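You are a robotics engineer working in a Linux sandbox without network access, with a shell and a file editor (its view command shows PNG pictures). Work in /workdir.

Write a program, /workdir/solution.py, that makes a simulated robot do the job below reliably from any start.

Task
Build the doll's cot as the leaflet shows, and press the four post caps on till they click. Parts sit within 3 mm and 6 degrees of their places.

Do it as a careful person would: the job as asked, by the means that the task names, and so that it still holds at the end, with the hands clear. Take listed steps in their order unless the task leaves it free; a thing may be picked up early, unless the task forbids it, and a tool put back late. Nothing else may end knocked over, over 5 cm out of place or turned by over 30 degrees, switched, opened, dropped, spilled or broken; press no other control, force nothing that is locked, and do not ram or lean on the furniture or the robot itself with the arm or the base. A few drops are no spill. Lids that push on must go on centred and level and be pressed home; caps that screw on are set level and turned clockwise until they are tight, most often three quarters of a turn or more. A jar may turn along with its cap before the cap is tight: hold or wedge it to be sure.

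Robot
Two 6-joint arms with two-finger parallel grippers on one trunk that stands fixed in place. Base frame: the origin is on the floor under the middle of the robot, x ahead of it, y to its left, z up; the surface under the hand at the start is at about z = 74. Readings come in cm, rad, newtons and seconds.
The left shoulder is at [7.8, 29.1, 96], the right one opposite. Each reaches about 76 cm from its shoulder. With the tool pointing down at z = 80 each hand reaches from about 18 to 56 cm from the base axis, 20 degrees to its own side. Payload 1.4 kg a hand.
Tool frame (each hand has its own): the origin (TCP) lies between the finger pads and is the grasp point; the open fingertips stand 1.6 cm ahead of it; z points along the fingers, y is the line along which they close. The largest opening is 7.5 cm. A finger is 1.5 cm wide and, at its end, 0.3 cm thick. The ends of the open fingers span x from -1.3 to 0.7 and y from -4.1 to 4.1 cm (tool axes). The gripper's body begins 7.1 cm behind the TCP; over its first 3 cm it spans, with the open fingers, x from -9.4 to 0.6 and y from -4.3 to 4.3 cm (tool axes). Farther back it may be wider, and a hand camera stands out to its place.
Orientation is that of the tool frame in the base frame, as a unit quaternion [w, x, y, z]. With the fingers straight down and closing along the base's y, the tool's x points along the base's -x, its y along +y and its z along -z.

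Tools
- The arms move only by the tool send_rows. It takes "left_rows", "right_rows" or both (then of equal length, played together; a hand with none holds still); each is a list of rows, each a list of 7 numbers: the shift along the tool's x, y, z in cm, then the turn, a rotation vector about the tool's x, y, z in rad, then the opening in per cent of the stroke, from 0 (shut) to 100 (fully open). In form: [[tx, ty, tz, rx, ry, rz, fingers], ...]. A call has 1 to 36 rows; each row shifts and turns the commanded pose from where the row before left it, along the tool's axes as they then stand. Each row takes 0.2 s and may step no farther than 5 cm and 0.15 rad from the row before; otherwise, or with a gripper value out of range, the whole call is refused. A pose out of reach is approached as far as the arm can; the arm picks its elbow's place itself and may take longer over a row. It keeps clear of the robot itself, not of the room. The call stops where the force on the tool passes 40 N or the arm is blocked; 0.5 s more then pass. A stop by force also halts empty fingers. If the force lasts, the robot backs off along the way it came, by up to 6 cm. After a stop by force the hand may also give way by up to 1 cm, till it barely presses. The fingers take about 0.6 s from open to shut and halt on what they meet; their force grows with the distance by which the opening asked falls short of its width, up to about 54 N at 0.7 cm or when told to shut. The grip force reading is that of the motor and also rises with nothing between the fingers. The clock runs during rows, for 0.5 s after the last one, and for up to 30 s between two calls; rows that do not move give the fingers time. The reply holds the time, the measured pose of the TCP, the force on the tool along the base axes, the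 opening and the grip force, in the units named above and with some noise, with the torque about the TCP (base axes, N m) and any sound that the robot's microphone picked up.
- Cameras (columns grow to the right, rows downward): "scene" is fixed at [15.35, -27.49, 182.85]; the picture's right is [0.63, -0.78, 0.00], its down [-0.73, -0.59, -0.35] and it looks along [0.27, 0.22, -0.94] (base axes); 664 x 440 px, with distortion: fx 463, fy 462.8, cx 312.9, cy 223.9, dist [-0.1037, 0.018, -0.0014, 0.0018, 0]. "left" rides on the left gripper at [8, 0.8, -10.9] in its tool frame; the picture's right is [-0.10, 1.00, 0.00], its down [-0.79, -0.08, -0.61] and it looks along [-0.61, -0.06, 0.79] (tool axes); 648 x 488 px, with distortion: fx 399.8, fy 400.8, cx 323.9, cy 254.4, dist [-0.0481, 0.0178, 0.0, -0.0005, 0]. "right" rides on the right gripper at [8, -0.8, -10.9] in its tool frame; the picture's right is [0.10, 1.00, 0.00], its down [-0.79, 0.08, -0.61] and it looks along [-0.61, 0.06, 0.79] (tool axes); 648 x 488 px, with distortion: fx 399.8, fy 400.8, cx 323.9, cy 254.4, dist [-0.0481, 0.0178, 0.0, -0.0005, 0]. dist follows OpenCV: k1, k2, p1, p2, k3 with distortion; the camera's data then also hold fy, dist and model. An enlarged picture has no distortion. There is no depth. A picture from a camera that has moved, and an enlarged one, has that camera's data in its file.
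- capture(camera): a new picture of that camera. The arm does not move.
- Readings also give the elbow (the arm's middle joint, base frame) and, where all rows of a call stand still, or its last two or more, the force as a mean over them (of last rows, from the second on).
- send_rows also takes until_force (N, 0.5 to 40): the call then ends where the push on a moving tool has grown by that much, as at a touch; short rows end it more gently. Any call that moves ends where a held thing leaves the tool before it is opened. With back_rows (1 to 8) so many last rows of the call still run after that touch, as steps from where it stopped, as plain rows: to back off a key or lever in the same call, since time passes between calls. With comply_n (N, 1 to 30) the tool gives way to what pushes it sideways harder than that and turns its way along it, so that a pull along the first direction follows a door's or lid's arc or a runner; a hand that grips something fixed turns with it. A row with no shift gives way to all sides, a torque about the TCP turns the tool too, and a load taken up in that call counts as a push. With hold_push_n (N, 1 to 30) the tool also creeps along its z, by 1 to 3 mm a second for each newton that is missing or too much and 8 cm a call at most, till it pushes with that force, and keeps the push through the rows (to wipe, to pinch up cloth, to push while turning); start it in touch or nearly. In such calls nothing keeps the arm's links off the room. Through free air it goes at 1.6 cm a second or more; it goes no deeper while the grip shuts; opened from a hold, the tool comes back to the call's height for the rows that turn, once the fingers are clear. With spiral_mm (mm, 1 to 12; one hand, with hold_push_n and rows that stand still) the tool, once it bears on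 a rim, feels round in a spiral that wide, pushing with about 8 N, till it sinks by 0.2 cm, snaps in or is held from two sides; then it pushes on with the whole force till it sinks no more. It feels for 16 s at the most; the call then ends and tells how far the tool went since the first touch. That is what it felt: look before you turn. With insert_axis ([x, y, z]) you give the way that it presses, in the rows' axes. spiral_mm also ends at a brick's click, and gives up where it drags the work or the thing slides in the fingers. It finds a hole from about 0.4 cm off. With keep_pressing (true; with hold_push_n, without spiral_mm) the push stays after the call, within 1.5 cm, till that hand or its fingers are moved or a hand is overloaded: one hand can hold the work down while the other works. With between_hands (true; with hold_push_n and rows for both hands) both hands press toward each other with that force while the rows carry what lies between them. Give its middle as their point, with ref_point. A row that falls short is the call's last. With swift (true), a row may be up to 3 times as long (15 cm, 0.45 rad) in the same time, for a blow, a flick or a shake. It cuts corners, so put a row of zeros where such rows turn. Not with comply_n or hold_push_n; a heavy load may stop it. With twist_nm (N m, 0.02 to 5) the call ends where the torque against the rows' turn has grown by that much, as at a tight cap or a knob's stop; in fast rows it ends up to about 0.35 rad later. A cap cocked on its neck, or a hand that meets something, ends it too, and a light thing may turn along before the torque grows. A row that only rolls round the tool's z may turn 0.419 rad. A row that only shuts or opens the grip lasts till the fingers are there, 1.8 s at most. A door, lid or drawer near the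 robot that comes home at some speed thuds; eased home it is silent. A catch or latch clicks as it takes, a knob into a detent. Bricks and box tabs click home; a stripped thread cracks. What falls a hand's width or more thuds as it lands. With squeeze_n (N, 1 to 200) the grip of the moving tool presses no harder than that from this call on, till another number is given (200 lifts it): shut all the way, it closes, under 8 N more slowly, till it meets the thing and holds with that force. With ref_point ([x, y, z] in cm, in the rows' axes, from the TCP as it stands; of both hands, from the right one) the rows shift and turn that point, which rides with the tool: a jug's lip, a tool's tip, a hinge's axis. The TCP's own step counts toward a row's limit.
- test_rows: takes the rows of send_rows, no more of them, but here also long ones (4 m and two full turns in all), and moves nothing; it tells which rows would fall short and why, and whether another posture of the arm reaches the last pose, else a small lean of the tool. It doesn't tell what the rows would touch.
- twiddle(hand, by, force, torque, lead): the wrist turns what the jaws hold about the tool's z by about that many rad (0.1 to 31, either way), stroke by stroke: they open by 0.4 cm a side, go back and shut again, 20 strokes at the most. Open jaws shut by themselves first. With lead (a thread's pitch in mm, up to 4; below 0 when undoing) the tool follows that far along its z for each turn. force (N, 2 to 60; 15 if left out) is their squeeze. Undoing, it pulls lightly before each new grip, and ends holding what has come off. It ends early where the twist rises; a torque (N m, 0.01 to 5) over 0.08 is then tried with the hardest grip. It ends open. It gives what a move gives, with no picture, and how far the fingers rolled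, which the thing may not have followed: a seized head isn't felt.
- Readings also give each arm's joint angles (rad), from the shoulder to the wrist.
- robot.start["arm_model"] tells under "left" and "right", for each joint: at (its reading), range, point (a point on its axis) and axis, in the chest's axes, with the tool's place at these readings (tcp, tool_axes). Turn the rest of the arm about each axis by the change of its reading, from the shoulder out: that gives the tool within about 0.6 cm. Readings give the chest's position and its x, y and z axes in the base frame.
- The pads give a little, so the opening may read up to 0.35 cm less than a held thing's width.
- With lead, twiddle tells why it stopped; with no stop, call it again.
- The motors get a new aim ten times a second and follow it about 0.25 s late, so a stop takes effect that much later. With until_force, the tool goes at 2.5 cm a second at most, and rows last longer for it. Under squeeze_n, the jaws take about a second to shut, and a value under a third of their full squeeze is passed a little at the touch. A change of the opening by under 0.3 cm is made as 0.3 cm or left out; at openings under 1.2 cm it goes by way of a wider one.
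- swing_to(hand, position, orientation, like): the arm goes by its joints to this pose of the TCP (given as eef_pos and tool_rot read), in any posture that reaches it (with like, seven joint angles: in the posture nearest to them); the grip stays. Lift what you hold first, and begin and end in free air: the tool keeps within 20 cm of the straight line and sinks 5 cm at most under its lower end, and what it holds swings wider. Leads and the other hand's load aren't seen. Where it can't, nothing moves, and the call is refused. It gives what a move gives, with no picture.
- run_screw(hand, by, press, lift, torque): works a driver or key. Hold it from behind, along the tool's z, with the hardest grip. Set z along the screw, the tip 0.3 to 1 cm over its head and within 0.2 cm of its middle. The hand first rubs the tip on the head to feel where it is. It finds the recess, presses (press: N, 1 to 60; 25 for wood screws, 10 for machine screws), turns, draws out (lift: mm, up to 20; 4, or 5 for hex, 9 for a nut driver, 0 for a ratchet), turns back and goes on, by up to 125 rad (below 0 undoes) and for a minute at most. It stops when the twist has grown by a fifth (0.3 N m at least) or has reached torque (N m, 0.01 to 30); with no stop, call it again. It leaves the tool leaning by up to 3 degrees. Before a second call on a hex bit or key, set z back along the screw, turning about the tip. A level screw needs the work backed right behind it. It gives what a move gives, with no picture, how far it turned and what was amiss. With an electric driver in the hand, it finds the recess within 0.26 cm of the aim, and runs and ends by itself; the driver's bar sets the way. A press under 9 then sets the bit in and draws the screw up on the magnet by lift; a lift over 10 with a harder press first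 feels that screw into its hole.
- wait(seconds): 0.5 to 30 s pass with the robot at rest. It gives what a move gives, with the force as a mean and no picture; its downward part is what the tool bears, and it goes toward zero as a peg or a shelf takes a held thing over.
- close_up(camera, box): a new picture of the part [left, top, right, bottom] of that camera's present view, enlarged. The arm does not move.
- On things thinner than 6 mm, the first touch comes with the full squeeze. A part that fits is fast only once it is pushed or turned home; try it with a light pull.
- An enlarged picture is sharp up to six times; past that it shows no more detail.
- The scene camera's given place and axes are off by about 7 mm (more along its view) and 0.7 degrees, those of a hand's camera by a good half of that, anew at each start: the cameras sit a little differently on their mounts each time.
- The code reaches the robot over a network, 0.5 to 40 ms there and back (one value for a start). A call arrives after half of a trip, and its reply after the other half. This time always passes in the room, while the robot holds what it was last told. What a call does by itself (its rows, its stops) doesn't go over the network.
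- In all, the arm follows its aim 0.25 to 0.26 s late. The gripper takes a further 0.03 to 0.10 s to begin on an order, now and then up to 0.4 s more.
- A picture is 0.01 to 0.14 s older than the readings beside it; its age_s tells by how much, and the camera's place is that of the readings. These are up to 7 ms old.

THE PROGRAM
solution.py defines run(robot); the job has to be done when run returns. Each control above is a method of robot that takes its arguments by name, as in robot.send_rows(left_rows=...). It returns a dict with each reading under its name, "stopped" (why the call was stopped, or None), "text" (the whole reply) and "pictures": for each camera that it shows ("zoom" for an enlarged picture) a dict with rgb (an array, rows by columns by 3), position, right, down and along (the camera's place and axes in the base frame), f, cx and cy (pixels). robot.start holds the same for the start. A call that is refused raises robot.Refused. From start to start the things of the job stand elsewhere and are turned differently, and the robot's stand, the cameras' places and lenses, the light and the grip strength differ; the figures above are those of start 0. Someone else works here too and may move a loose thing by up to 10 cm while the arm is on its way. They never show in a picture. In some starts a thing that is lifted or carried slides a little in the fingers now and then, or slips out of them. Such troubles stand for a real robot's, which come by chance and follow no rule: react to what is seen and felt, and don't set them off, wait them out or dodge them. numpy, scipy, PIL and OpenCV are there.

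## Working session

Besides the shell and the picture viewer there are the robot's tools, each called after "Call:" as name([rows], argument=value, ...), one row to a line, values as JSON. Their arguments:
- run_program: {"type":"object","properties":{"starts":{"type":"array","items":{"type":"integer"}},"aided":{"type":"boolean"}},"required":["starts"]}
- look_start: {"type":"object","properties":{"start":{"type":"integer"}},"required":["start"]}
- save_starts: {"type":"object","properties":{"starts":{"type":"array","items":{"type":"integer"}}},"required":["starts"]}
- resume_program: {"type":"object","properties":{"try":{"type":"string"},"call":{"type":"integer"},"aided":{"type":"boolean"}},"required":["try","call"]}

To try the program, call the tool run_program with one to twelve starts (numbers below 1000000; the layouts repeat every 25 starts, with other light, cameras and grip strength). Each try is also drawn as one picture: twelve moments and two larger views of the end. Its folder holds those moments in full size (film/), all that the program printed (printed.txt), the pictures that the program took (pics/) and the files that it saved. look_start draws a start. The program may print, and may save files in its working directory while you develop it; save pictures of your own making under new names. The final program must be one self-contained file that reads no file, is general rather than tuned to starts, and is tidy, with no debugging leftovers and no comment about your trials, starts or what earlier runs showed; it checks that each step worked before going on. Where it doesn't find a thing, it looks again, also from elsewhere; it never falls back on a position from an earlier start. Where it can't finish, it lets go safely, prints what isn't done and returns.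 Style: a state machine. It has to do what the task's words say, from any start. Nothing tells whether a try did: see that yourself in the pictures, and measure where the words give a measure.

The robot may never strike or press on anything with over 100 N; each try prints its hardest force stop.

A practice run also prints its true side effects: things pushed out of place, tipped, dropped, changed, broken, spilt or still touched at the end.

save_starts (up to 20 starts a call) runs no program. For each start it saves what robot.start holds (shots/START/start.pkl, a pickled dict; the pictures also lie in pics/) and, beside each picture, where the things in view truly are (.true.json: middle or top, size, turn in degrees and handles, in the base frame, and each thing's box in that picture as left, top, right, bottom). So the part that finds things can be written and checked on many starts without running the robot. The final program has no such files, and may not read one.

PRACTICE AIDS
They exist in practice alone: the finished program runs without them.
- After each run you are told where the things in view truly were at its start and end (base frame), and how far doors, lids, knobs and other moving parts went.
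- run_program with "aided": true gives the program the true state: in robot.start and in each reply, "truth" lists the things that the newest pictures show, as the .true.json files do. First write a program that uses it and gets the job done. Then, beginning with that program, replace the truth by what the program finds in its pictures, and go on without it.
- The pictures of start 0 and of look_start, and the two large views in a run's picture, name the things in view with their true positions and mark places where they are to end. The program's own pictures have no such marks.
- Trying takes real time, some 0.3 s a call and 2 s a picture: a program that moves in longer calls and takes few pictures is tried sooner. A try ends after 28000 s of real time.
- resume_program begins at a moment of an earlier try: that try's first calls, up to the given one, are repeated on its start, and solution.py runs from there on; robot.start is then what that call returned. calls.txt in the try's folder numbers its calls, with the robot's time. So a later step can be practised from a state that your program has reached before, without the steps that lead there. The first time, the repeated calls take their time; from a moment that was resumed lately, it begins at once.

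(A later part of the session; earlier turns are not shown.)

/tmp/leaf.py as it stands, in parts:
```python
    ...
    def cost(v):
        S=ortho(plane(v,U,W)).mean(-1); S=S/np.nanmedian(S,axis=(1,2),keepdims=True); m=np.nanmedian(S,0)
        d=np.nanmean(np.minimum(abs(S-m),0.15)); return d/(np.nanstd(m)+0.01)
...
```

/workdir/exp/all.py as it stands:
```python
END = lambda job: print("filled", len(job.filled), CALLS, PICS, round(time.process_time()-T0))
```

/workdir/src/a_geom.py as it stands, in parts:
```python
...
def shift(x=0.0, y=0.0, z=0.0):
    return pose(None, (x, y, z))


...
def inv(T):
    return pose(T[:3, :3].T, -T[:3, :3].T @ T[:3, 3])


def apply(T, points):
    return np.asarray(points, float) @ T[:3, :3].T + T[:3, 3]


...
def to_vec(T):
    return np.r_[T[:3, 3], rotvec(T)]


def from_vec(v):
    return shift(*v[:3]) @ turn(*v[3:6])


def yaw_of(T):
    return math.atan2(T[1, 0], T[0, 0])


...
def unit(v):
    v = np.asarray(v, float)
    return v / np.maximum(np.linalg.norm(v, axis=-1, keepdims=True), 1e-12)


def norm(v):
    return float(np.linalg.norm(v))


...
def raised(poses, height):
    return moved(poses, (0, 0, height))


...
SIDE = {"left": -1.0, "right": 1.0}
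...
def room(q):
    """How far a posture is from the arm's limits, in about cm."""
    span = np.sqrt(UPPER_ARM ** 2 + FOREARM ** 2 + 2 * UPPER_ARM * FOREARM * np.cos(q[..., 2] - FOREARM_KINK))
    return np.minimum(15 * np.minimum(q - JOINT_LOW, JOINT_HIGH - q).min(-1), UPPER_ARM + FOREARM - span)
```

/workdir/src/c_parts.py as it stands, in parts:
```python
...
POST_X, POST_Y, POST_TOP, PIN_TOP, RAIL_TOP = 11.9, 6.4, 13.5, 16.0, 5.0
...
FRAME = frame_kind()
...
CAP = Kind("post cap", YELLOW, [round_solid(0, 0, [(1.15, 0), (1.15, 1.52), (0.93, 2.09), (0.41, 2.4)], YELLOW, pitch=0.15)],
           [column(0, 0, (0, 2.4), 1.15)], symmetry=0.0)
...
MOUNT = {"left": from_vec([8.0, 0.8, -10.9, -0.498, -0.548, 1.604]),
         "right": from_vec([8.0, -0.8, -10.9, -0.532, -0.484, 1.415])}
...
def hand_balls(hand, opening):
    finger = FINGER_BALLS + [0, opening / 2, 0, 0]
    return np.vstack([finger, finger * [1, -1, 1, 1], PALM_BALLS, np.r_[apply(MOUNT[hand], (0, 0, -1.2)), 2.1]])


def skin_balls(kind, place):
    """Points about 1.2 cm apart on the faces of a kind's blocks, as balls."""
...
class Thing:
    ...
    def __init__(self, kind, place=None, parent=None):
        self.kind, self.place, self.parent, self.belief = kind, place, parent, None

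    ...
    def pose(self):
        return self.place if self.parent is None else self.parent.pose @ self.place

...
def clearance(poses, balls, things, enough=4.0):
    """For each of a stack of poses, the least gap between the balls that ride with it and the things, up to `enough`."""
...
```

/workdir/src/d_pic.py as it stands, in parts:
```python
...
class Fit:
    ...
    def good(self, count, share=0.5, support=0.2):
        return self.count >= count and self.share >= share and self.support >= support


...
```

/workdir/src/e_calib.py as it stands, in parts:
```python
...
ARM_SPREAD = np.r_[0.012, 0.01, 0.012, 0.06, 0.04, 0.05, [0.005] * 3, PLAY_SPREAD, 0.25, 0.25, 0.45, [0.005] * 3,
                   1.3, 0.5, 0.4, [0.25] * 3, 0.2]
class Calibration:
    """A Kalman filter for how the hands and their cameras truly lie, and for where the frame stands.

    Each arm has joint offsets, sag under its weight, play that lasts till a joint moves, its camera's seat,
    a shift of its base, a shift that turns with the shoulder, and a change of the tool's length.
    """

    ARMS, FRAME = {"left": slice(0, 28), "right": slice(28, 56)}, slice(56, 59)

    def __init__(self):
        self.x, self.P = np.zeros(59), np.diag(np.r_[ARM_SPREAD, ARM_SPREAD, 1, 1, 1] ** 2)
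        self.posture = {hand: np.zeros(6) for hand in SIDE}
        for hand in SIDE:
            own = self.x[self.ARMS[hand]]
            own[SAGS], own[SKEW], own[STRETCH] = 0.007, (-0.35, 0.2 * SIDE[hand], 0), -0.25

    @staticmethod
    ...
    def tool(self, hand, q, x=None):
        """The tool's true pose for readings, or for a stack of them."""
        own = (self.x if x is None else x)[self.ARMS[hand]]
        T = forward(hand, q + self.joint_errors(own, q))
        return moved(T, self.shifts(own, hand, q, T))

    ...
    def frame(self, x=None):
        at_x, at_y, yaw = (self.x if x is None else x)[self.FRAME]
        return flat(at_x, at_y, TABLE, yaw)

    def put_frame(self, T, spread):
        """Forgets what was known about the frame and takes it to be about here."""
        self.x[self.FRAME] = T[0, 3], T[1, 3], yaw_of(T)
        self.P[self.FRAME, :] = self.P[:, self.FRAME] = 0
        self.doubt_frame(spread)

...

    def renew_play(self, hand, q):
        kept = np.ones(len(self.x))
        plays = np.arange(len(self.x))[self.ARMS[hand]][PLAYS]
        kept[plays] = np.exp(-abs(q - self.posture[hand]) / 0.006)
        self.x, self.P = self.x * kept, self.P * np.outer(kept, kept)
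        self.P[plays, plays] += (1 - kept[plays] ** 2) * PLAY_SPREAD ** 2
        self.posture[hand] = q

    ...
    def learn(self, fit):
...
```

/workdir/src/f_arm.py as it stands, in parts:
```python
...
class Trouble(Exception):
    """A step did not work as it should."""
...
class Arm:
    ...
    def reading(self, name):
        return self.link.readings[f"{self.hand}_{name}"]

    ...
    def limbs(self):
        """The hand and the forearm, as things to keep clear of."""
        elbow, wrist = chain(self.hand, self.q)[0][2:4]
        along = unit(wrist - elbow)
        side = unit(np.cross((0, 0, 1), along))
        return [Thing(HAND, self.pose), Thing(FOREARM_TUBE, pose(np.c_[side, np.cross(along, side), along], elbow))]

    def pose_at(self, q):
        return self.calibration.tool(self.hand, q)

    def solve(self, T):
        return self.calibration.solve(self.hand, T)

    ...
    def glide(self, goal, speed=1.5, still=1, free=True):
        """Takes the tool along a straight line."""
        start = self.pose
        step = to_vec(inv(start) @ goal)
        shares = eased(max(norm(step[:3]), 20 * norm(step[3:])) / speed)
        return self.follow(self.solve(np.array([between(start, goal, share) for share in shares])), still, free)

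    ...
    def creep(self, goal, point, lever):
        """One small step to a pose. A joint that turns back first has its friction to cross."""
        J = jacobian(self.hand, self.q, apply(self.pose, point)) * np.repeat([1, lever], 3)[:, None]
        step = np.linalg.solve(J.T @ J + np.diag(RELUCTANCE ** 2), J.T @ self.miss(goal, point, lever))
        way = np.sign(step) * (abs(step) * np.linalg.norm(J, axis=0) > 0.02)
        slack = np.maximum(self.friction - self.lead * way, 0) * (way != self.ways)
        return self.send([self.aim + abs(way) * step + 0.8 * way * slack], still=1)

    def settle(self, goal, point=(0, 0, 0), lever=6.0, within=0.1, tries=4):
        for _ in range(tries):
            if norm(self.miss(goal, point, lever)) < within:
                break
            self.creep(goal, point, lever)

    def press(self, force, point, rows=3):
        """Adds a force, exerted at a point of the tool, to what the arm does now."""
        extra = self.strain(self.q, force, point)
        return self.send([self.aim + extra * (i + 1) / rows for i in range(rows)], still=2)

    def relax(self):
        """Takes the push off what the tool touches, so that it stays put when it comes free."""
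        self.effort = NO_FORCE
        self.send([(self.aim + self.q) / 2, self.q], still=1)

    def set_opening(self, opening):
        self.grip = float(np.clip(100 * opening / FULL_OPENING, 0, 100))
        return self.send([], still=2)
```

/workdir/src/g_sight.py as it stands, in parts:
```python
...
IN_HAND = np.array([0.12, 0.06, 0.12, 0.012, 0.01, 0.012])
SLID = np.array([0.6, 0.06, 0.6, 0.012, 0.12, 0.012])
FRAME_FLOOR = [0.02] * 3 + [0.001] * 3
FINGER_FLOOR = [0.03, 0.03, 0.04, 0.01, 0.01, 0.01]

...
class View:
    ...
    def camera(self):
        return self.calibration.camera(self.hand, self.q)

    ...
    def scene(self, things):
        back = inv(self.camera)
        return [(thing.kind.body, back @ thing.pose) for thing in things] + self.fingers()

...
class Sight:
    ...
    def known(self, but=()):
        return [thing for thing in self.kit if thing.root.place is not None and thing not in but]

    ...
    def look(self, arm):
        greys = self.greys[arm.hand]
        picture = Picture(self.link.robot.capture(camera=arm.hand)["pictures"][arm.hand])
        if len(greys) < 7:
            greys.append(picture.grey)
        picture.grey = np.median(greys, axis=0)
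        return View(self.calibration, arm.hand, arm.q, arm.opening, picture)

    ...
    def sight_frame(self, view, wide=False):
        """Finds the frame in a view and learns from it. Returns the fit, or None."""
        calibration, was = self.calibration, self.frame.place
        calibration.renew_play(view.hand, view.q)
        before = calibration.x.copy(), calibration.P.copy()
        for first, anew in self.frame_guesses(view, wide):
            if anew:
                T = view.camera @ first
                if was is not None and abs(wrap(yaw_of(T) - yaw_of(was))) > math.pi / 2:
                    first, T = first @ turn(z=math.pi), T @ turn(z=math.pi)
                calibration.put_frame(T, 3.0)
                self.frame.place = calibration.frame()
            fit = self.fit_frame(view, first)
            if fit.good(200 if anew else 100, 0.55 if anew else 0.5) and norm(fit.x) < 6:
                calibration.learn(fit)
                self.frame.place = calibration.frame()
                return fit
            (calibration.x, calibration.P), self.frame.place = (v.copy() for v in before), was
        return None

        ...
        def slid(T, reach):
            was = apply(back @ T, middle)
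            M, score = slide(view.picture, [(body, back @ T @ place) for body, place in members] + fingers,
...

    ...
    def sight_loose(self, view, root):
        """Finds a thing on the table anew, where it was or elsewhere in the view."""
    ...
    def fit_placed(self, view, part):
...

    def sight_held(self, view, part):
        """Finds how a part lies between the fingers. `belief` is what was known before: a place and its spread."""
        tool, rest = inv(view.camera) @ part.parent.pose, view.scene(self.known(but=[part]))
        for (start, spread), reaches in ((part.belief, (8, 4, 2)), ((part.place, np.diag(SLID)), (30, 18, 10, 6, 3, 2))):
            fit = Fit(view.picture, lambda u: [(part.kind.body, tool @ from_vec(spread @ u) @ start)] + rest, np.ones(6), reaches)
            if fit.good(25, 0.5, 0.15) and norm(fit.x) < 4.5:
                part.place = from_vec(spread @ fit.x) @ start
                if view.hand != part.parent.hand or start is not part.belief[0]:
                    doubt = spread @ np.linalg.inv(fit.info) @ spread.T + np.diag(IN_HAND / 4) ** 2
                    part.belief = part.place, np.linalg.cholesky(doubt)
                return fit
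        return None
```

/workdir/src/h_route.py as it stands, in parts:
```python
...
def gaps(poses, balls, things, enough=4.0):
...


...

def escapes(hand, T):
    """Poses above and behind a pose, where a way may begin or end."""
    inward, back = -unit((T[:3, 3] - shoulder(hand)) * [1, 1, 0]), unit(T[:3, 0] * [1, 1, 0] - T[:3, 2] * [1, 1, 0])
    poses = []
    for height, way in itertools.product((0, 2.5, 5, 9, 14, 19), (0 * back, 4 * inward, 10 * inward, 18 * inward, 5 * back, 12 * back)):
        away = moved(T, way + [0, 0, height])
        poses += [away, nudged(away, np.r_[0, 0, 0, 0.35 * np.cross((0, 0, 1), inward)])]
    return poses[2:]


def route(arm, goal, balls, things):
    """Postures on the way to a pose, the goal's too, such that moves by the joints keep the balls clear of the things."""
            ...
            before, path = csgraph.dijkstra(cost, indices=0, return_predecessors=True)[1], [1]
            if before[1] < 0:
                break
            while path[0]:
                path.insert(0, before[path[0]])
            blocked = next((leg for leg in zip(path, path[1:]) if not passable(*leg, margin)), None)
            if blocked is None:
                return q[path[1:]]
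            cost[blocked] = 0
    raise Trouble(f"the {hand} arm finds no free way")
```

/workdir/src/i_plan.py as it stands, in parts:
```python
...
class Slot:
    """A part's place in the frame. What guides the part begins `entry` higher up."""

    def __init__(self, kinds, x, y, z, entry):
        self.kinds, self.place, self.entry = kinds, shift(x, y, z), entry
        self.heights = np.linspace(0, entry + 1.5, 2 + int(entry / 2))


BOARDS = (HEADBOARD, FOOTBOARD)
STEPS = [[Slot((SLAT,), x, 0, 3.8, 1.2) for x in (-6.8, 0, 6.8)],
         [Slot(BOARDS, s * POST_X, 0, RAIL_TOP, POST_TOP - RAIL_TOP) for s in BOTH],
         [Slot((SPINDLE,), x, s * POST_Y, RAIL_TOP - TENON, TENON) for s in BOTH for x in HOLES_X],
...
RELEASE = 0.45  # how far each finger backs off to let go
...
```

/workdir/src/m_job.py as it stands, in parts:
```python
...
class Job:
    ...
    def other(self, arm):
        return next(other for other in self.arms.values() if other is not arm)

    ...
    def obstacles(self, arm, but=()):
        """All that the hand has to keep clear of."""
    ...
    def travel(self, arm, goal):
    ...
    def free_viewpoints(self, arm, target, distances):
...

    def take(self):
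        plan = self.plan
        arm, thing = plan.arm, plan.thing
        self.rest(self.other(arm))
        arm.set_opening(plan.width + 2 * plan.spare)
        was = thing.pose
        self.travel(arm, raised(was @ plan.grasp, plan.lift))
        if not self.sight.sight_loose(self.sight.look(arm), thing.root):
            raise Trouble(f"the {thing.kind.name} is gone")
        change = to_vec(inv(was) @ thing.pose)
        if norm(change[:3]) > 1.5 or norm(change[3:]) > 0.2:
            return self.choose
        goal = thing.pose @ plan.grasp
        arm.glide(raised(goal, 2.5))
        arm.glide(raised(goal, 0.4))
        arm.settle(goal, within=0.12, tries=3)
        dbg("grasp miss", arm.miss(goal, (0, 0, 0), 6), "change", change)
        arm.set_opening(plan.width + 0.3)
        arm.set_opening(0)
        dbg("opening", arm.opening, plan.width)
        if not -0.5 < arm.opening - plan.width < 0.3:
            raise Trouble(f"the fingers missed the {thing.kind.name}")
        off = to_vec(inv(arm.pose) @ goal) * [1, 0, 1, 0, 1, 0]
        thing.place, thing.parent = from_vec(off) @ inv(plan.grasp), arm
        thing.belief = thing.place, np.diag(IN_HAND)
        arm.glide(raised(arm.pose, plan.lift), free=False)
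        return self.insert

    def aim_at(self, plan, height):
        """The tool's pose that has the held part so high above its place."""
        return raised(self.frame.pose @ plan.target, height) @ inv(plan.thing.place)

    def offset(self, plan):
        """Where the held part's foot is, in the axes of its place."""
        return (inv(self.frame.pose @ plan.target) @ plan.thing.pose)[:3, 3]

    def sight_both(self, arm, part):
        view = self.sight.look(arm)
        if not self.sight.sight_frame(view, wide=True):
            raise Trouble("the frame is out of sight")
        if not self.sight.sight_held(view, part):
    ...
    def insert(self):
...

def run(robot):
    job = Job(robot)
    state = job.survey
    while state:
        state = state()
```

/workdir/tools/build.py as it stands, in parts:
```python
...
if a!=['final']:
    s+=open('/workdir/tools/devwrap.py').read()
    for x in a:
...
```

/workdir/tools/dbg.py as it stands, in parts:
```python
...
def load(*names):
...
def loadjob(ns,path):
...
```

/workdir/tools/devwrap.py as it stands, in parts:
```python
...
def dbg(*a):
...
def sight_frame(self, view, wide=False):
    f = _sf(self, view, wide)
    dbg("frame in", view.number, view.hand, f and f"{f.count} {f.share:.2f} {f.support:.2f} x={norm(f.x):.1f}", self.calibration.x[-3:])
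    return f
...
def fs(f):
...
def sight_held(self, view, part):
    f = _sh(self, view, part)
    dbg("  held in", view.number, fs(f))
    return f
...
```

View /tmp/m.png

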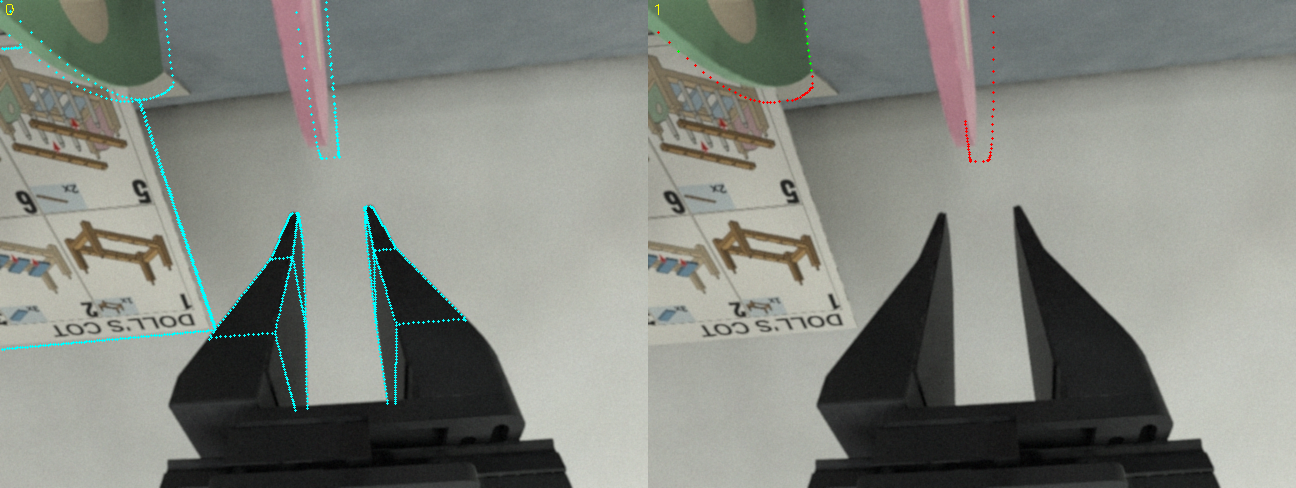

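```bash
cd /workdir && ls runs/016_start9/*.pk; cat > /tmp/d2.py <<'E'
import sys; sys.path.insert(0,'/workdir/tools')
from dbg import *
ns=load(); globals().update(ns)
job,_,_=loadjob(ns,'runs/016_start9/state_0097_insert.pk')
plan=job.plan; arm=plan.arm
goal=job.aim_at(plan,plan.slot.entry+1.5)
balls = np.vstack([hand_balls(arm.hand, arm.opening)] + [skin_balls(thing.kind, inv(arm.pose) @ thing.pose) for thing in job.load(arm)])
things=job.obstacles(arm)
for T in (arm.pose,goal):
    print(T[:3,3],arm.solve(T),room(arm.solve(T)),[(t.kind.name,round(clearance(T,balls,[t])[0],1)) for t in things if clearance(T,balls,[t])[0]<4])
    E=np.array(escapes('right',T)); print(np.c_[E[:,:3,3],room(arm.solve(E)),gaps(E,balls,things)].round(1)[::3].T)
E
python3 /tmp/d2.py
```

```text
runs/016_start9/state_0000_survey.pk
runs/016_start9/state_0028_calibrate.pk
runs/016_start9/state_0049_choose.pk
runs/016_start9/state_0049_take.pk
runs/016_start9/state_0052_choose.pk
runs/016_start9/state_0052_take.pk
runs/016_start9/state_0063_insert.pk
runs/016_start9/state_0087_choose.pk
runs/016_start9/state_0087_take.pk
runs/016_start9/state_0097_insert.pk
runs/016_start9/state_end.pk
runs/016_start9/views.pk
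[ 61.862 -51.142  78.387] [-0.415  1.     1.234  0.176  1.323 -0.246] 6.244958964529687 []
[[ 58.1  52.5  56.9  49.9  58.1  52.5  56.9  49.9  58.1  52.5  56.9  49.9  58.1  52.5  56.9  49.9  58.1  52.5  56.9  49.9  58.1  52.5  56.9  49.9]
 [-49.7 -47.6 -51.1 -51.1 -49.7 -47.6 -51.1 -51.1 -49.7 -47.6 -51.1 -51.1 -49.7 -47.6 -51.1 -51.1 -49.7 -47.6 -51.1 -51.1 -49.7 -47.6 -51.1 -51.1]
 [ 78.4  78.4  78.4  78.4  80.9  80.9  80.9  80.9  83.4  83.4  83.4  83.4  87.4  87.4  87.4  87.4  92.4  92.4  92.4  92.4  97.4  97.4  97.4  97.4]
 [ 10.3   8.3  10.7   7.9  10.    8.2  10.4   7.8   9.5   8.4  10.    8.    8.5   8.9   9.    8.5   6.8  10.    7.2   9.7   4.6  11.7   5.   11.1]
 [  2.6  -0.8   2.6   0.5   4.    1.6   4.    3.    4.    4.    4.    4.    4.    4.    4.    4.    4.    4.    4.    4.    4.    4.    4.    4. ]]
[43.031 -3.713 82.194] [ 0.735  0.472  2.034 -0.063  1.988  0.524] 10.536731860710207 [('frame', np.float64(1.5)), ('slat', np.float64(3.6))]
[[ 39.8  34.9  38.1  31.1  39.8  34.9  38.1  31.1  39.8  34.9  38.1  31.1  39.8  34.9  38.1  31.1  39.8  34.9  38.1  31.1  39.8  34.9  38.1  31.1]
 [ -6.   -9.5  -4.4  -5.4  -6.   -9.5  -4.4  -5.4  -6.   -9.5  -4.4  -5.4  -6.   -9.5  -4.4  -5.4  -6.   -9.5  -4.4  -5.4  -6.   -9.5  -4.4  -5.4]
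 [ 82.2  82.2  82.2  82.2  84.7  84.7  84.7  84.7  87.2  87.2  87.2  87.2  91.2  91.2  91.2  91.2  96.2  96.2  96.2  96.2 101.2 101.2 101.2 101.2]
 [  8.   -0.5   8.1   0.4   8.5  -0.2   8.6   0.7   9.2   0.4   9.3   1.3  10.4   1.6   9.8   2.5  10.4   3.7   9.8   4.6  10.4   6.3   9.8   6.4]
 [  1.5   1.5   1.5   2.5   4.    3.1   4.    3.3   4.    3.8   4.    3.3   4.    4.    4.    4.    4.    4.    4.    4.    4.    4.    4.    4. ]]
```

```bash
cd /workdir && python3 - <<'E'
s=open('src/h_route.py').read()
s=s.replace("""            cost[blocked] = 0
    raise""","""            cost[blocked] = 0
            cost[:, blocked] += 2.0 * (cost[:, blocked] > 0)
    raise""")
open('src/h_route.py','w').write(s)
E
cat >> /tmp/d2.py <<'E'
import time; t=time.time(); r=route(arm,goal,balls,things); print(arm.pose_at(r)[:,:3,3],time.time()-t)
job,_,_=loadjob(ns,'runs/016_start9/state_0063_insert.pk')
plan=job.plan; arm=plan.arm
goal=job.aim_at(plan,plan.slot.entry+1.5)
balls = np.vstack([hand_balls(arm.hand, arm.opening)] + [skin_balls(thing.kind, inv(arm.pose) @ thing.pose) for thing in job.load(arm)])
things=job.obstacles(arm)
import time; t=time.time(); r=route(arm,goal,balls,things); print(arm.pose_at(r)[:,:3,3],time.time()-t)
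E
python3 /tmp/d2.py | tail -7
```

```text
 [ 82.2  82.2  82.2  82.2  84.7  84.7  84.7  84.7  87.2  87.2  87.2  87.2  91.2  91.2  91.2  91.2  96.2  96.2  96.2  96.2 101.2 101.2 101.2 101.2]
 [  8.   -0.5   8.1   0.4   8.5  -0.2   8.6   0.7   9.2   0.4   9.3   1.3  10.4   1.6   9.8   2.5  10.4   3.7   9.8   4.6  10.4   6.3   9.8   6.4]
 [  1.5   1.5   1.5   2.5   4.    3.1   4.    3.3   4.    3.8   4.    3.3   4.    4.    4.    4.    4.    4.    4.    4.    4.    4.    4.    4. ]]
[[ 39.77   -6.038 101.192]
 [ 43.029  -3.724  82.187]] 0.7833864688873291
[[ 43.773 -10.491 101.289]
 [ 43.77  -10.493  82.286]] 0.4879164695739746
```

```bash
cd /workdir && python3 - <<'E'
s=open('src/e_calib.py').read()
s=s.replace('''    """A Kalman filter for how the hands and their cameras truly lie, and for where the frame stands.
''','''    """A Kalman filter for how the hands and their cameras truly lie, where the frame stands and how a part is held.
''')
s=s.replace('''    ARMS, FRAME = {"left": slice(0, 28), "right": slice(28, 56)}, slice(56, 59)
''','''    ARMS, FRAME, HELD = {"left": slice(0, 28), "right": slice(28, 56)}, slice(56, 59), slice(59, 65)
''')
s=s.replace('''        self.x, self.P = np.zeros(59), np.diag(np.r_[ARM_SPREAD, ARM_SPREAD, 1, 1, 1] ** 2)
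        self.posture = {hand: np.zeros(6) for hand in SIDE}
''','''        self.x, self.P = np.zeros(65), np.diag(np.r_[ARM_SPREAD, ARM_SPREAD, np.ones(9)] ** 2)
        self.posture, self.gripped = {hand: np.zeros(6) for hand in SIDE}, np.eye(4)
''')
a=s.index('    def put_frame'); b=s.index('    def renew_play')
s=s[:a]+'''    def held(self, x=None):
        """The held part's pose in its tool's axes."""
        return from_vec((self.x if x is None else x)[self.HELD]) @ self.gripped

    def doubt(self, states, spread):
        self.P[states, states] += np.diag(spread) ** 2

    def restart(self, states, values, spread):
        """Forgets what was known about some states."""
        self.x[states] = values
        self.P[states, :] = self.P[:, states] = 0
        self.doubt(states, spread)

    def put_frame(self, T, spread):
        self.restart(self.FRAME, (T[0, 3], T[1, 3], yaw_of(T)), spread)

    def put_held(self, place, spread):
        self.gripped = place
        self.restart(self.HELD, 0, spread)

'''+s[b:]
open('src/e_calib.py','w').write(s)

s=open('src/g_sight.py').read()
s=s.replace("calibration.put_frame(T, 3.0)","calibration.put_frame(T, FRAME_MOVED)")
s=s.replace('''FRAME_FLOOR =''','''FRAME_MOVED, FRAME_NUDGED = np.array([3.0, 3.0, 0.2]), np.array([0.1, 0.1, 0.008])
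FRAME_FLOOR =''')
s=s.replace('''FINGER_FLOOR =''','''HELD_FLOOR = [0.02] * 3 + [0.003] * 3
FINGER_FLOOR =''')
a=s.index('    def sight_held')
s=s[:a]+'''    def sight_held(self, view, part):
        """Finds how a part lies between the fingers of either hand, also after it has slid. Returns the fit, or None."""
        calibration, arm, rest = self.calibration, part.parent, view.scene(self.known(but=[part]))
        calibration.renew_play(arm.hand, arm.q)
        before = calibration.P

        def seen_at(x):
            return inv(calibration.camera(view.hand, view.q, x)) @ calibration.tool(arm.hand, arm.q, x) @ calibration.held(x)

        for spread, reaches in ((IN_HAND / 5, (8, 4, 2)), (SLID, (30, 18, 10, 6, 3, 2))):
            calibration.P = before.copy()
            calibration.doubt(calibration.HELD, spread)
            fit = calibration.fit(view.picture, seen_at, lambda T: [(part.kind.body, T)] + rest, HELD_FLOOR, reaches)
            if fit.good(25, 0.5, 0.15) and norm(fit.x) < 4.5:
                calibration.learn(fit)
                part.place = calibration.held()
                return fit
        calibration.P = before
        return None
'''
open('src/g_sight.py','w').write(s)

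s=open('src/c_parts.py').read()
s=s.replace("self.kind, self.place, self.parent, self.belief = kind, place, parent, None","self.kind, self.place, self.parent = kind, place, parent")
open('src/c_parts.py','w').write(s)

s=open('src/i_plan.py').read()
s=s.replace('''    """A part's place in the frame. What guides the part begins `entry` higher up."""

    def __init__(self, kinds, x, y, z, entry):
        self.kinds, self.place, self.entry = kinds, shift(x, y, z), entry
        self.heights = np.linspace(0, entry + 1.5, 2 + int(entry / 2))
''','''    """A part's place in the frame. On its way down the part enters a guide at each of the heights `entries`."""

    def __init__(self, kinds, x, y, z, *entries):
        self.kinds, self.place, self.entries = kinds, shift(x, y, z), entries
        self.heights = np.linspace(0, entries[0] + 1.5, 2 + int(entries[0] / 2))
''')
s=s.replace("RAIL_TOP, POST_TOP - RAIL_TOP)","RAIL_TOP, PIN_TOP - RAIL_TOP, POST_TOP - RAIL_TOP)")
open('src/i_plan.py','w').write(s)

s=open('src/h_route.py').read()
s=s.replace('''def escapes(''','''def in_view(hand, T, point):
    """Whether the camera has a point in its picture, on the near side of the fingers, with the tool at this pose."""
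    x, y, z = apply(inv(T @ MOUNT[hand]), point)
    return abs(x) < 0.6 * z and -0.5 * z < y < 0.1 * z


def escapes(''')
open('src/h_route.py','w').write(s)

s=open('src/m_job.py').read()
a=s.index('    def take(self)'); b=s.index('def run(')
s=s[:a]+'''    def take(self):
        """Goes to the thing and looks at it from close by."""
        plan = self.plan
        arm, thing, was = plan.arm, plan.thing, plan.thing.pose
        self.rest(self.other(arm))
        arm.set_opening(plan.width + 2 * plan.spare)
        start, middle = raised(was @ plan.grasp, plan.lift), apply(was, (0, 0, thing.kind.height / 2))
        if thing.kind in BOARDS or not in_view(arm.hand, start, middle):
            poses = self.free_viewpoints(arm, middle, (20, 26, 33))
            start = poses[np.linalg.norm(arm.solve(poses) - arm.solve(start), axis=1).argmin()]
        self.travel(arm, start)
        if not self.sight.sight_loose(self.sight.look(arm), thing.root):
            raise Trouble(f"the {thing.kind.name} is gone")
        change = to_vec(inv(was) @ thing.pose)
        dbg("change", change)
        if norm(change[:3]) > 1.5 or norm(change[3:]) > 0.2:
            return self.choose
        return self.grip

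    def grip(self):
        plan = self.plan
        arm, thing, goal = plan.arm, plan.thing, plan.thing.pose @ plan.grasp
        if norm(to_vec(inv(arm.pose) @ raised(goal, plan.lift))) > 2:
            self.travel(arm, raised(goal, plan.lift))
        arm.glide(raised(goal, 2.5))
        arm.glide(raised(goal, 0.4))
        arm.settle(goal, within=0.12, tries=3)
        dbg("grasp miss", arm.miss(goal, (0, 0, 0), 6))
        arm.set_opening(plan.width + 0.3)
        arm.set_opening(0)
        dbg("opening", arm.opening, plan.width)
        if not -0.5 < arm.opening - plan.width < 0.3:
            raise Trouble(f"the fingers missed the {thing.kind.name}")
        off = to_vec(inv(arm.pose) @ goal) * [1, 0, 1, 0, 1, 0]
        thing.place, thing.parent = from_vec(off) @ inv(plan.grasp), arm
        self.calibration.put_held(thing.place, IN_HAND)
        arm.glide(raised(arm.pose, plan.lift), free=False)
        return self.carry

    def aim_at(self, height):
        """The tool's pose that has the held part so high above its place."""
        return raised(self.frame.pose @ self.plan.target, height) @ inv(self.plan.thing.place)

    def offset(self):
        """Where the held part's foot is, in the axes of its place."""
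        return (inv(self.frame.pose @ self.plan.target) @ self.plan.thing.pose)[:3, 3]

    def watch(self, arm, part):
        """Takes a hand to where its camera sees the face of a board in the other hand."""
        foot = part.pose[:3, 3]
        poses = self.free_viewpoints(arm, foot, (22, 27, 33, 40, 50, 60))
        lines = (poses @ MOUNT[arm.hand])[:, :3, 3] - foot
        along = np.array([shift(*foot + share * line) for line in lines for share in np.linspace(0.2, 0.9, 8)])
        clear = clearance(along, np.zeros((1, 4)), part.parent.limbs()).reshape(len(poses), -1).min(1)
        scores = abs(unit(lines) @ part.pose[:3, 0]) - 0.012 * np.linalg.norm(lines, axis=1) + 0.15 * clear
        self.travel(arm, poses[scores.argmax()])

    def carry(self):
        arm, part = self.plan.arm, self.plan.thing
        self.travel(arm, self.aim_at(self.plan.slot.entries[0] + 1.5))
        if part.kind in BOARDS:
            self.watch(self.other(arm), part)
        return self.insert

    def sight_both(self):
        """Looks at the frame and at the held part. A board stands edgewise to its own hand's camera, so both hands look."""
        arm, part = self.plan.arm, self.plan.thing
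        view = self.sight.look(self.other(arm) if part.kind in BOARDS else arm)
        if not self.sight.sight_frame(view, wide=True):
            raise Trouble("the frame is out of sight")
        if not self.sight.sight_held(view, part):
            raise Trouble(f"the {part.kind.name} is not seen in the hand")
        if part.kind in BOARDS:
            self.sight.sight_frame(self.sight.look(arm))

    def creep_to(self, height):
        part = self.plan.thing
        self.plan.arm.creep(self.aim_at(height), part.place[:3, 3], max(6.0, part.kind.half.max()))

    def align(self, height):
        """Brings the held part to rest so high above its place, by sight."""
        arm, part = self.plan.arm, self.plan.thing
        lever = max(6.0, part.kind.half.max())
        for _ in range(3):
            for stop in np.arange(height, self.offset()[2] - 0.3, 0.5)[::-1]:
                self.creep_to(stop)
            arm.settle(self.aim_at(height), part.place[:3, 3], lever, 0.07)
            before = arm.miss(self.aim_at(height), part.place[:3, 3], lever)
            self.sight_both()
            miss = arm.miss(self.aim_at(height), part.place[:3, 3], lever)
            dbg("miss", before, "seen", miss)
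            if norm(miss[:2]) < 0.1:
                break

    def insert(self):
        plan = self.plan
        arm, part, entry = plan.arm, plan.thing, plan.slot.entries[-1]
        self.sight_both()
        for height in plan.slot.entries[:-1]:
            self.align(height + 0.6)
        for attempt in range(5):
            self.align(entry + 0.5)
            foot = part.place[:3, 3]
            for stop in (0.3, 0.1, -0.15):
                self.creep_to(entry + stop)
                dbg("  creep", self.offset() - [0, 0, entry])
            arm.glide(raised(arm.pose, -0.5), free=False)
            dbg("  glide", self.offset() - [0, 0, entry])
            arm.press((0, 0, -4), foot)
            dbg("  press", self.offset() - [0, 0, entry])
            if self.offset()[2] < entry - 0.45:
                break
            arm.relax()
            arm.glide(self.aim_at(entry + 1.2), free=False)
            self.sight_both()
        else:
            raise Trouble(f"the {part.kind.name} does not go in")
        arm.glide(self.aim_at(0), speed=0.8, free=False)
        dbg("  down", self.offset())
        for force in (5, 5, 5, 5, 5, 5) if part.kind is CAP else (4, 4, 4):
            words = arm.press((0, 0, -force), foot)
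            dbg("  home", self.offset(), arm.reading("ft_force"))
            if "click" in words or part.kind is not CAP and self.offset()[2] < 0.1:
                break
        arm.relax()
        arm.set_opening(plan.width + 2 * RELEASE)
        part.place, part.parent = plan.target, self.frame
        self.filled[plan.slot] = part
        arm.glide(raised(arm.pose, 3.0))
        self.calibration.doubt(self.calibration.FRAME, FRAME_NUDGED)
        view = self.sight.look(self.other(arm) if part.kind in BOARDS else arm)
        self.sight.sight_frame(view)
        fit = self.sight.fit_placed(view, part)
        dbg("placed", fit.count, round(fit.share, 2), fit.x)
        return self.choose


'''+s[b:]
open('src/m_job.py','w').write(s)
s=open('tools/devwrap.py').read()
s=s.replace("self.calibration.x[-3:])","self.calibration.x[56:59])")
s=s.replace('''    dbg("  held in", view.number, fs(f))''','''    dbg("  held in", view.number, fs(f), self.calibration.x[59:])''')
open('tools/devwrap.py','w').write(s)
E
python3 tools/build.py exp/all.py && echo ok
```

```text
ok
```

Call:
run_program(starts=[22,5,6,15], aided=true)

```text
start 22: the program ran to its end; ended at 154 s after 59 calls; force stops 0; side effects: cot slat0 is still touched; picture: runs/017_start22/film.png
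truly, at the start (base frame, cm): cot frame middle [41.5, -24.5, 82.0], turned -90.0 degrees; bed slat middle [53.9, -41.3, 74.5], turned -7.0 degrees; bed slat middle [60.5, -59.3, 74.5], turned -140.0 degrees; headboard middle [50.8, 9.9, 80.2], turned -92.0 degrees; footboard middle [50.6, 2.3, 78.7], turned -92.0 degrees; cot spindle middle [34.7, 7.5, 80.6], turned 173.0 degrees; cot spindle middle [34.2, 3.0, 80.6], turned 173.0 degrees; cot spindle middle [33.6, -1.4, 80.6], turned 173.0 degrees; cot spindle middle [33.1, -5.9, 80.6], turned 173.0 degrees; cot spindle middle [39.6, 6.9, 80.6], turned 173.0 degrees; cot spindle middle [39.1, 2.4, 80.6], turned 173.0 degrees; cot spindle middle [38.6, -2.0, 80.6], turned 173.0 degrees; cot spindle middle [38.0, -6.5, 80.6], turned 173.0 degrees; top rail middle [30.3, -57.3, 74.7], turned -89.0 degrees; top rail middle [39.1, -54.9, 74.7], turned 93.0 degrees; post cap middle [27.0, -18.6, 75.2], turned -71.0 degrees
truly, at the end (base frame, cm): cot frame middle [41.5, -24.5, 82.0], turned -90.0 degrees; bed slat middle [41.2, -17.9, 81.0], turned 90.0 degrees; bed slat middle [60.5, -59.3, 74.5], turned -140.0 degrees; bed slat middle [46.7, -70.3, 74.5], turned -178.0 degrees; headboard middle [50.8, 9.9, 80.2], turned -92.0 degrees; footboard middle [50.6, 2.3, 78.7], turned -92.0 degrees; cot spindle middle [34.7, 7.5, 80.6], turned 173.0 degrees; cot spindle middle [34.2, 3.0, 80.6], turned 173.0 degrees; cot spindle middle [33.6, -1.4, 80.6], turned 173.0 degrees; cot spindle middle [33.1, -5.9, 80.6], turned 173.0 degrees; cot spindle middle [39.6, 6.9, 80.6], turned 173.0 degrees; cot spindle middle [39.1, 2.4, 80.6], turned 173.0 degrees; cot spindle middle [38.6, -2.0, 80.6], turned 173.0 degrees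; cot spindle middle [38.0, -6.5, 80.6], turned 173.0 degrees; top rail middle [30.3, -57.3, 74.7], turned -89.0 degrees; top rail middle [39.1, -54.9, 74.7], turned 93.0 degrees
EXC state()
                                                         ~~~~~^^
  File "solution.py", line 1635, in insert
    self.sight_both()
    ~~~~~~~~~~~~~~~^^
  File "solution.py", line 1607, in sight_both
    raise Trouble("the frame is out of sight")
<run_path>.Trouble: the frame is out of sight

filled 0 [59] [21] 26

start 5: the program ran to its end; ended at 536 s after 358 calls; force stops 0; side effects: cot bar6 is still touched; picture: runs/017_start5/film.png
truly, at the start (base frame, cm): cot frame middle [37.0, -24.7, 82.0], turned -102.0 degrees; bed slat middle [47.3, -46.3, 74.5], turned 63.0 degrees; bed slat middle [58.4, -42.3, 74.5], turned -162.0 degrees; bed slat middle [63.5, -59.7, 74.5], turned 18.0 degrees; headboard middle [50.1, 6.1, 80.2], turned -86.0 degrees; footboard middle [50.7, -1.5, 78.7], turned -86.0 degrees; cot spindle middle [34.6, 16.6, 80.6], turned 180.0 degrees; cot spindle middle [34.6, 12.1, 80.6], turned 180.0 degrees; cot spindle middle [34.6, 7.6, 80.6], turned 180.0 degrees; cot spindle middle [34.6, 3.1, 80.6], turned 180.0 degrees; cot spindle middle [39.6, 16.6, 80.6], turned 180.0 degrees; cot spindle middle [39.6, 12.1, 80.6], turned 180.0 degrees; cot spindle middle [39.6, 7.6, 80.6], turned 180.0 degrees; cot spindle middle [39.6, 3.1, 80.6], turned 180.0 degrees; top rail middle [29.7, -56.5, 74.7], turned -96.0 degrees; top rail middle [41.0, -65.4, 74.7], turned 71.0 degrees
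truly, at the end (base frame, cm): cot frame middle [37.0, -24.6, 82.0], turned -102.0 degrees; bed slat middle [38.5, -18.0, 78.3], turned 78.0 degrees; bed slat middle [36.9, -24.6, 78.3], turned -102.0 degrees; bed slat middle [63.5, -59.7, 74.5], turned 18.0 degrees; headboard middle [34.5, -36.3, 84.4], turned -102.0 degrees; footboard middle [39.5, -13.0, 82.9], turned -102.0 degrees; cot spindle middle [34.6, 16.7, 80.6], turned 180.0 degrees; cot spindle middle [34.6, 12.2, 80.6], turned 180.0 degrees; cot spindle middle [42.8, -28.3, 83.2], turned 78.0 degrees; cot spindle middle [44.7, -19.3, 83.2], turned 77.0 degrees; cot spindle middle [39.6, 16.6, 80.6], turned 180.0 degrees; cot spindle middle [39.6, 12.1, 80.6], turned 180.0 degrees; cot spindle middle [42.3, -32.7, 85.9], turned 78.0 degrees; cot spindle middle [43.7, -23.8, 83.2], turned 78.0 degrees; top rail middle [29.7, -56.5, 74.7], turned -96.0 degrees; top rail middle [41.0, -65.4, 74.7], turned 71.0 degrees
EXC                                    ~~~~~^^
  File "solution.py", line 1635, in insert
    self.sight_both()
    ~~~~~~~~~~~~~~~^^
  File "solution.py", line 1609, in sight_both
    raise Trouble(f"the {part.kind.name} is not seen in the hand")
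<run_path>.Trouble: the spindle is not seen in the hand

filled 7 [358] [66] 31

start 6: the program ran to its end; ended at 448 s after 308 calls; force stops 0; side effects: cot bar7 is still touched; picture: runs/017_start6/film.png
truly, at the start (base frame, cm): cot frame middle [42.1, -14.1, 82.0], turned 91.0 degrees; bed slat middle [44.9, -39.0, 74.5], turned -160.0 degrees; bed slat middle [59.3, -48.8, 74.5], turned -53.0 degrees; bed slat middle [43.6, -59.9, 74.5], turned -106.0 degrees; headboard middle [44.0, 11.2, 80.2], turned -102.0 degrees; footboard middle [42.4, 3.7, 78.7], turned -102.0 degrees; cot spindle middle [26.0, 20.0, 80.6], turned 174.0 degrees; cot spindle middle [25.5, 15.5, 80.6], turned 174.0 degrees; cot spindle middle [25.1, 11.1, 80.6], turned 174.0 degrees; cot spindle middle [24.6, 6.6, 80.6], turned 174.0 degrees; cot spindle middle [30.9, 19.5, 80.6], turned 174.0 degrees; cot spindle middle [30.5, 15.0, 80.6], turned 174.0 degrees; cot spindle middle [30.0, 10.6, 80.6], turned 174.0 degrees; cot spindle middle [29.6, 6.1, 80.6], turned 174.0 degrees; top rail middle [27.3, -42.2, 74.7], turned -95.0 degrees; top rail middle [32.2, -49.4, 74.7], turned -90.0 degrees
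truly, at the end (base frame, cm): cot frame middle [42.1, -14.1, 82.0], turned 91.0 degrees; bed slat middle [42.0, -14.1, 78.3], turned -89.0 degrees; bed slat middle [59.3, -48.8, 74.5], turned -53.0 degrees; bed slat middle [42.1, -20.9, 78.3], turned -89.0 degrees; headboard middle [41.8, -2.2, 84.4], turned -89.0 degrees; footboard middle [42.3, -25.9, 82.9], turned -89.0 degrees; cot spindle middle [26.0, 20.0, 80.6], turned 174.0 degrees; cot spindle middle [25.5, 15.5, 80.6], turned 174.0 degrees; cot spindle middle [25.0, 11.0, 80.6], turned 174.0 degrees; cot spindle middle [48.6, -20.8, 83.2], turned 91.0 degrees; cot spindle middle [30.9, 19.4, 80.6], turned 174.0 degrees; cot spindle middle [30.5, 15.0, 80.6], turned 174.0 degrees; cot spindle middle [30.0, 10.5, 80.6], turned 174.0 degrees; cot spindle middle [48.2, -16.3, 86.1], turned 91.0 degrees; top rail middle [27.3, -42.2, 74.7], turned -95.0 degrees; top rail middle [32.2, -49.4, 74.7], turned -90.0 degrees
EXC                                    ~~~~~^^
  File "solution.py", line 1635, in insert
    self.sight_both()
    ~~~~~~~~~~~~~~~^^
  File "solution.py", line 1609, in sight_both
    raise Trouble(f"the {part.kind.name} is not seen in the hand")
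<run_path>.Trouble: the spindle is not seen in the hand

filled 5 [308] [70] 34

start 15: the program ran to its end; ended at 201 s after 109 calls; force stops 0; side effects: cot slat1 is still touched; picture: runs/017_start15/film.png
truly, at the start (base frame, cm): cot frame middle [46.1, -3.0, 82.0], turned 8.0 degrees; bed slat middle [43.1, -29.5, 74.5], turned -83.0 degrees; bed slat middle [55.6, -35.8, 74.5], turned -109.0 degrees; bed slat middle [43.7, -41.5, 74.5], turned 14.0 degrees; headboard middle [56.3, 21.0, 80.2], turned -119.0 degrees; footboard middle [52.6, 14.3, 78.7], turned -119.0 degrees; cot spindle middle [33.1, 26.6, 80.6], turned 177.0 degrees; cot spindle middle [32.8, 22.1, 80.6], turned 177.0 degrees; cot spindle middle [32.6, 17.6, 80.6], turned 177.0 degrees; cot spindle middle [32.3, 13.1, 80.6], turned 177.0 degrees; cot spindle middle [38.1, 26.3, 80.6], turned 177.0 degrees; cot spindle middle [37.8, 21.8, 80.6], turned 177.0 degrees; cot spindle middle [37.6, 17.3, 80.6], turned 177.0 degrees; cot spindle middle [37.3, 12.8, 80.6], turned 177.0 degrees; top rail middle [34.0, -40.1, 74.7], turned -91.0 degrees; top rail middle [28.9, -42.5, 74.7], turned -91.0 degrees
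truly, at the end (base frame, cm): cot frame middle [46.1, -3.0, 82.0], turned 8.0 degrees; bed slat middle [46.1, -3.4, 78.9], turned 8.0 degrees; bed slat middle [39.4, -4.0, 80.1], turned 8.0 degrees; bed slat middle [43.7, -41.5, 74.5], turned 14.0 degrees; headboard middle [56.3, 21.0, 80.2], turned -119.0 degrees; footboard middle [52.6, 14.3, 78.7], turned -119.0 degrees; cot spindle middle [33.1, 26.6, 80.6], turned 177.0 degrees; cot spindle middle [32.8, 22.1, 80.6], turned 177.0 degrees; cot spindle middle [32.6, 17.6, 80.6], turned 177.0 degrees; cot spindle middle [32.3, 13.1, 80.6], turned 177.0 degrees; cot spindle middle [38.1, 26.3, 80.6], turned 177.0 degrees; cot spindle middle [37.8, 21.8, 80.6], turned 177.0 degrees; cot spindle middle [37.6, 17.3, 80.6], turned 177.0 degrees; cot spindle middle [37.3, 12.8, 80.6], turned 177.0 degrees; top rail middle [34.0, -40.1, 74.7], turned -91.0 degrees; top rail middle [28.9, -42.5, 74.7], turned -91.0 degrees
EXC align(entry + 0.5)
    ~~~~~~~~~~^^^^^^^^^^^^^
  File "solution.py", line 1626, in align
    self.sight_both()
    ~~~~~~~~~~~~~~~^^
  File "solution.py", line 1609, in sight_both
    raise Trouble(f"the {part.kind.name} is not seen in the hand")
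<run_path>.Trouble: the slat is not seen in the hand

filled 1 [109] [28] 20
```

```bash
cd /workdir && sed -n '/take left headboard/,$p' runs/017_start5/log.txt | grep -v "^  " | cut -c1-170 | head -150
```

```text
(no output)
```

```bash
cd /workdir && tail -22 runs/017_start22/log.txt | grep -v "^  " | cut -c1-170; echo; sed -n '/== choose/,$p' runs/017_start15/log.txt | grep -v "^  " | cut -c1-170; python3 tools/mont.py /tmp/m.png 2 1.0 $(for s in 22 5 6 15; do ls runs/017_start$s/pics/*.png | tail -1; done)
```

```text
[48 p19 21s] == choose
[48 p19 21s] == take right slat [ 53. -42.] to [ 6.8 -0.   3.8] pitch 0.45 at [0.  0.  1.8] cost 3.0
[51 p20 21s]   loose slat 20 n=80 1.00 1.00 x=[ 0.15  0.16 -0.15 -0.    0.    0.01]
[51 p20 21s] change [-0.127 -0.182 -0.157  0.     0.     0.007]
[51 p20 21s] == grip
[54 p20 21s] grasp miss [-0.066 -0.06  -0.029 -0.013  0.043  0.002]
[56 p20 21s] opening 3.47 3.6
[57 p20 21s] == carry
[58 p20 21s] == insert
[59 p21 26s] frame in 21 right None [ 40.435 -24.546   1.564]
[59 p21 26s] Traceback (most recent call last):
<run_path>.Trouble: the frame is out of sight

[59 p21 26s] end

[47 p19 17s] == choose
[47 p19 17s] == take right slat [ 43. -30.] to [-0.  -0.   3.8] pitch 0.15 at [0.  0.  1.8] cost 1.6
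[50 p20 17s]   loose slat 20 n=100 0.96 0.82 x=[ 0.16  0.26 -0.07 -0.    0.    0.01]
[50 p20 17s] change [ 0.237 -0.184  0.016  0.001 -0.     0.008]
[50 p20 17s] == grip
[54 p20 17s] grasp miss [-0.033 -0.088 -0.048 -0.002  0.008 -0.003]
[56 p20 17s] opening 3.49 3.6
[57 p20 17s] == carry
[58 p20 17s] == insert
[59 p21 17s] frame in 21 right 401 0.81 0.55 x=0.8 [46.005 -3.166  0.146]
[59 p21 17s]   held in 21 n=79 0.85 0.58 x=[ 0.06 -0.56 -0.11  0.51  0.03 -0.05] [-0.409  0.005  0.134  0.     0.035  0.001]
[66 p22 17s] frame in 22 right 370 0.82 0.63 x=1.3 [46.004 -3.169  0.146]
[66 p22 18s]   held in 22 n=79 0.84 0.57 x=[ 0.03  0.02  0.   -0.11  0.03 -0.08] [-0.407  0.005  0.133  0.001  0.035  0.001]
[66 p22 18s] miss [ 0.124 -0.118  0.054 -0.009 -0.021 -0.018] seen [ 0.191 -0.153  0.136 -0.005 -0.025 -0.031]
[71 p23 18s] frame in 23 right 377 0.86 0.67 x=0.7 [46.003 -3.174  0.145]
[71 p23 18s]   held in 23 n=78 0.82 0.53 x=[ 0.   -0.02 -0.02  0.11  0.02 -0.1 ] [-0.409  0.005  0.135  0.001  0.035  0.002]
[71 p23 18s] miss [ 0.304  0.006  0.374 -0.003 -0.044 -0.016] seen [ 0.275 -0.022  0.336 -0.003 -0.032 -0.014]
[75 p24 18s] frame in 24 right 372 0.86 0.62 x=1.5 [46.004 -3.178  0.145]
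[75 p24 18s]   held in 24 n=79 0.81 0.52 x=[-0.    0.02 -0.03  0.01  0.01 -0.05] [-0.41   0.004  0.136  0.001  0.035  0.002]
[75 p24 18s] miss [-0.034  0.006  0.048 -0.008  0.015  0.016] seen [ 0.054 -0.099  0.047 -0.01   0.011  0.003]
[76 p24 18s]   creep [-0.075 -0.007  0.463]
[77 p24 18s]   creep [0.167 0.059 0.004]
[78 p24 18s]   creep [ 0.118  0.074 -0.006]
[79 p24 18s]   glide [ 0.125  0.053 -0.146]
[80 p24 18s]   press [ 0.169  0.055 -0.605]
[81 p24 18s]   down [0.037 0.004 0.653]
[82 p24 18s]   home [0.073 0.028 0.404] [-4.1, -2.5, 4.9]
[83 p24 18s]   home [0.086 0.038 0.154] [0.4, 1.3, 10.5]
[84 p24 18s]   home [0.118 0.055 0.024] [-3.4, -1.3, 13.8]
[88 p25 19s] frame in 25 right 448 0.81 0.58 x=0.8 [46.002 -3.193  0.146]
[88 p25 19s] placed 84 0.51 [ 0.002  0.001  0.164 -0.005  0.     0.006]
[88 p25 19s] == choose
[88 p25 19s] == take right slat [ 55. -36.] to [-6.8  0.   3.8] pitch 0.45 at [0.  0.  1.8] cost 1.9
[92 p26 19s]   loose slat 26 n=85 0.99 0.78 x=[-0.17 -0.14 -0.18 -0.    0.   -0.01]
[92 p26 19s] change [-0.186  0.115 -0.092 -0.     0.    -0.015]
[92 p26 19s] == grip
[97 p26 19s] grasp miss [-0.101  0.166 -0.122  0.016  0.041  0.005]
[99 p26 19s] opening 3.47 3.6
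[100 p26 19s] == carry
[101 p26 19s] == insert
[102 p27 19s] frame in 27 right 245 0.73 0.27 x=1.1 [45.991 -3.182  0.146]
[102 p27 19s]   held in 27 n=79 0.89 0.29 x=[ 0.17 -0.55  0.34  0.25  0.14 -0.03] [-0.079  0.011 -0.004  0.001  0.002  0.   ]
[109 p28 20s] frame in 28 right 242 0.73 0.49 x=1.0 [45.989 -3.189  0.146]
[109 p28 20s]   held in 28 None [-0.079  0.011 -0.004  0.001  0.002  0.   ]
[109 p28 20s] Traceback (most recent call last):
<run_path>.Trouble: the slat is not seen in the hand

[109 p28 20s] end
```

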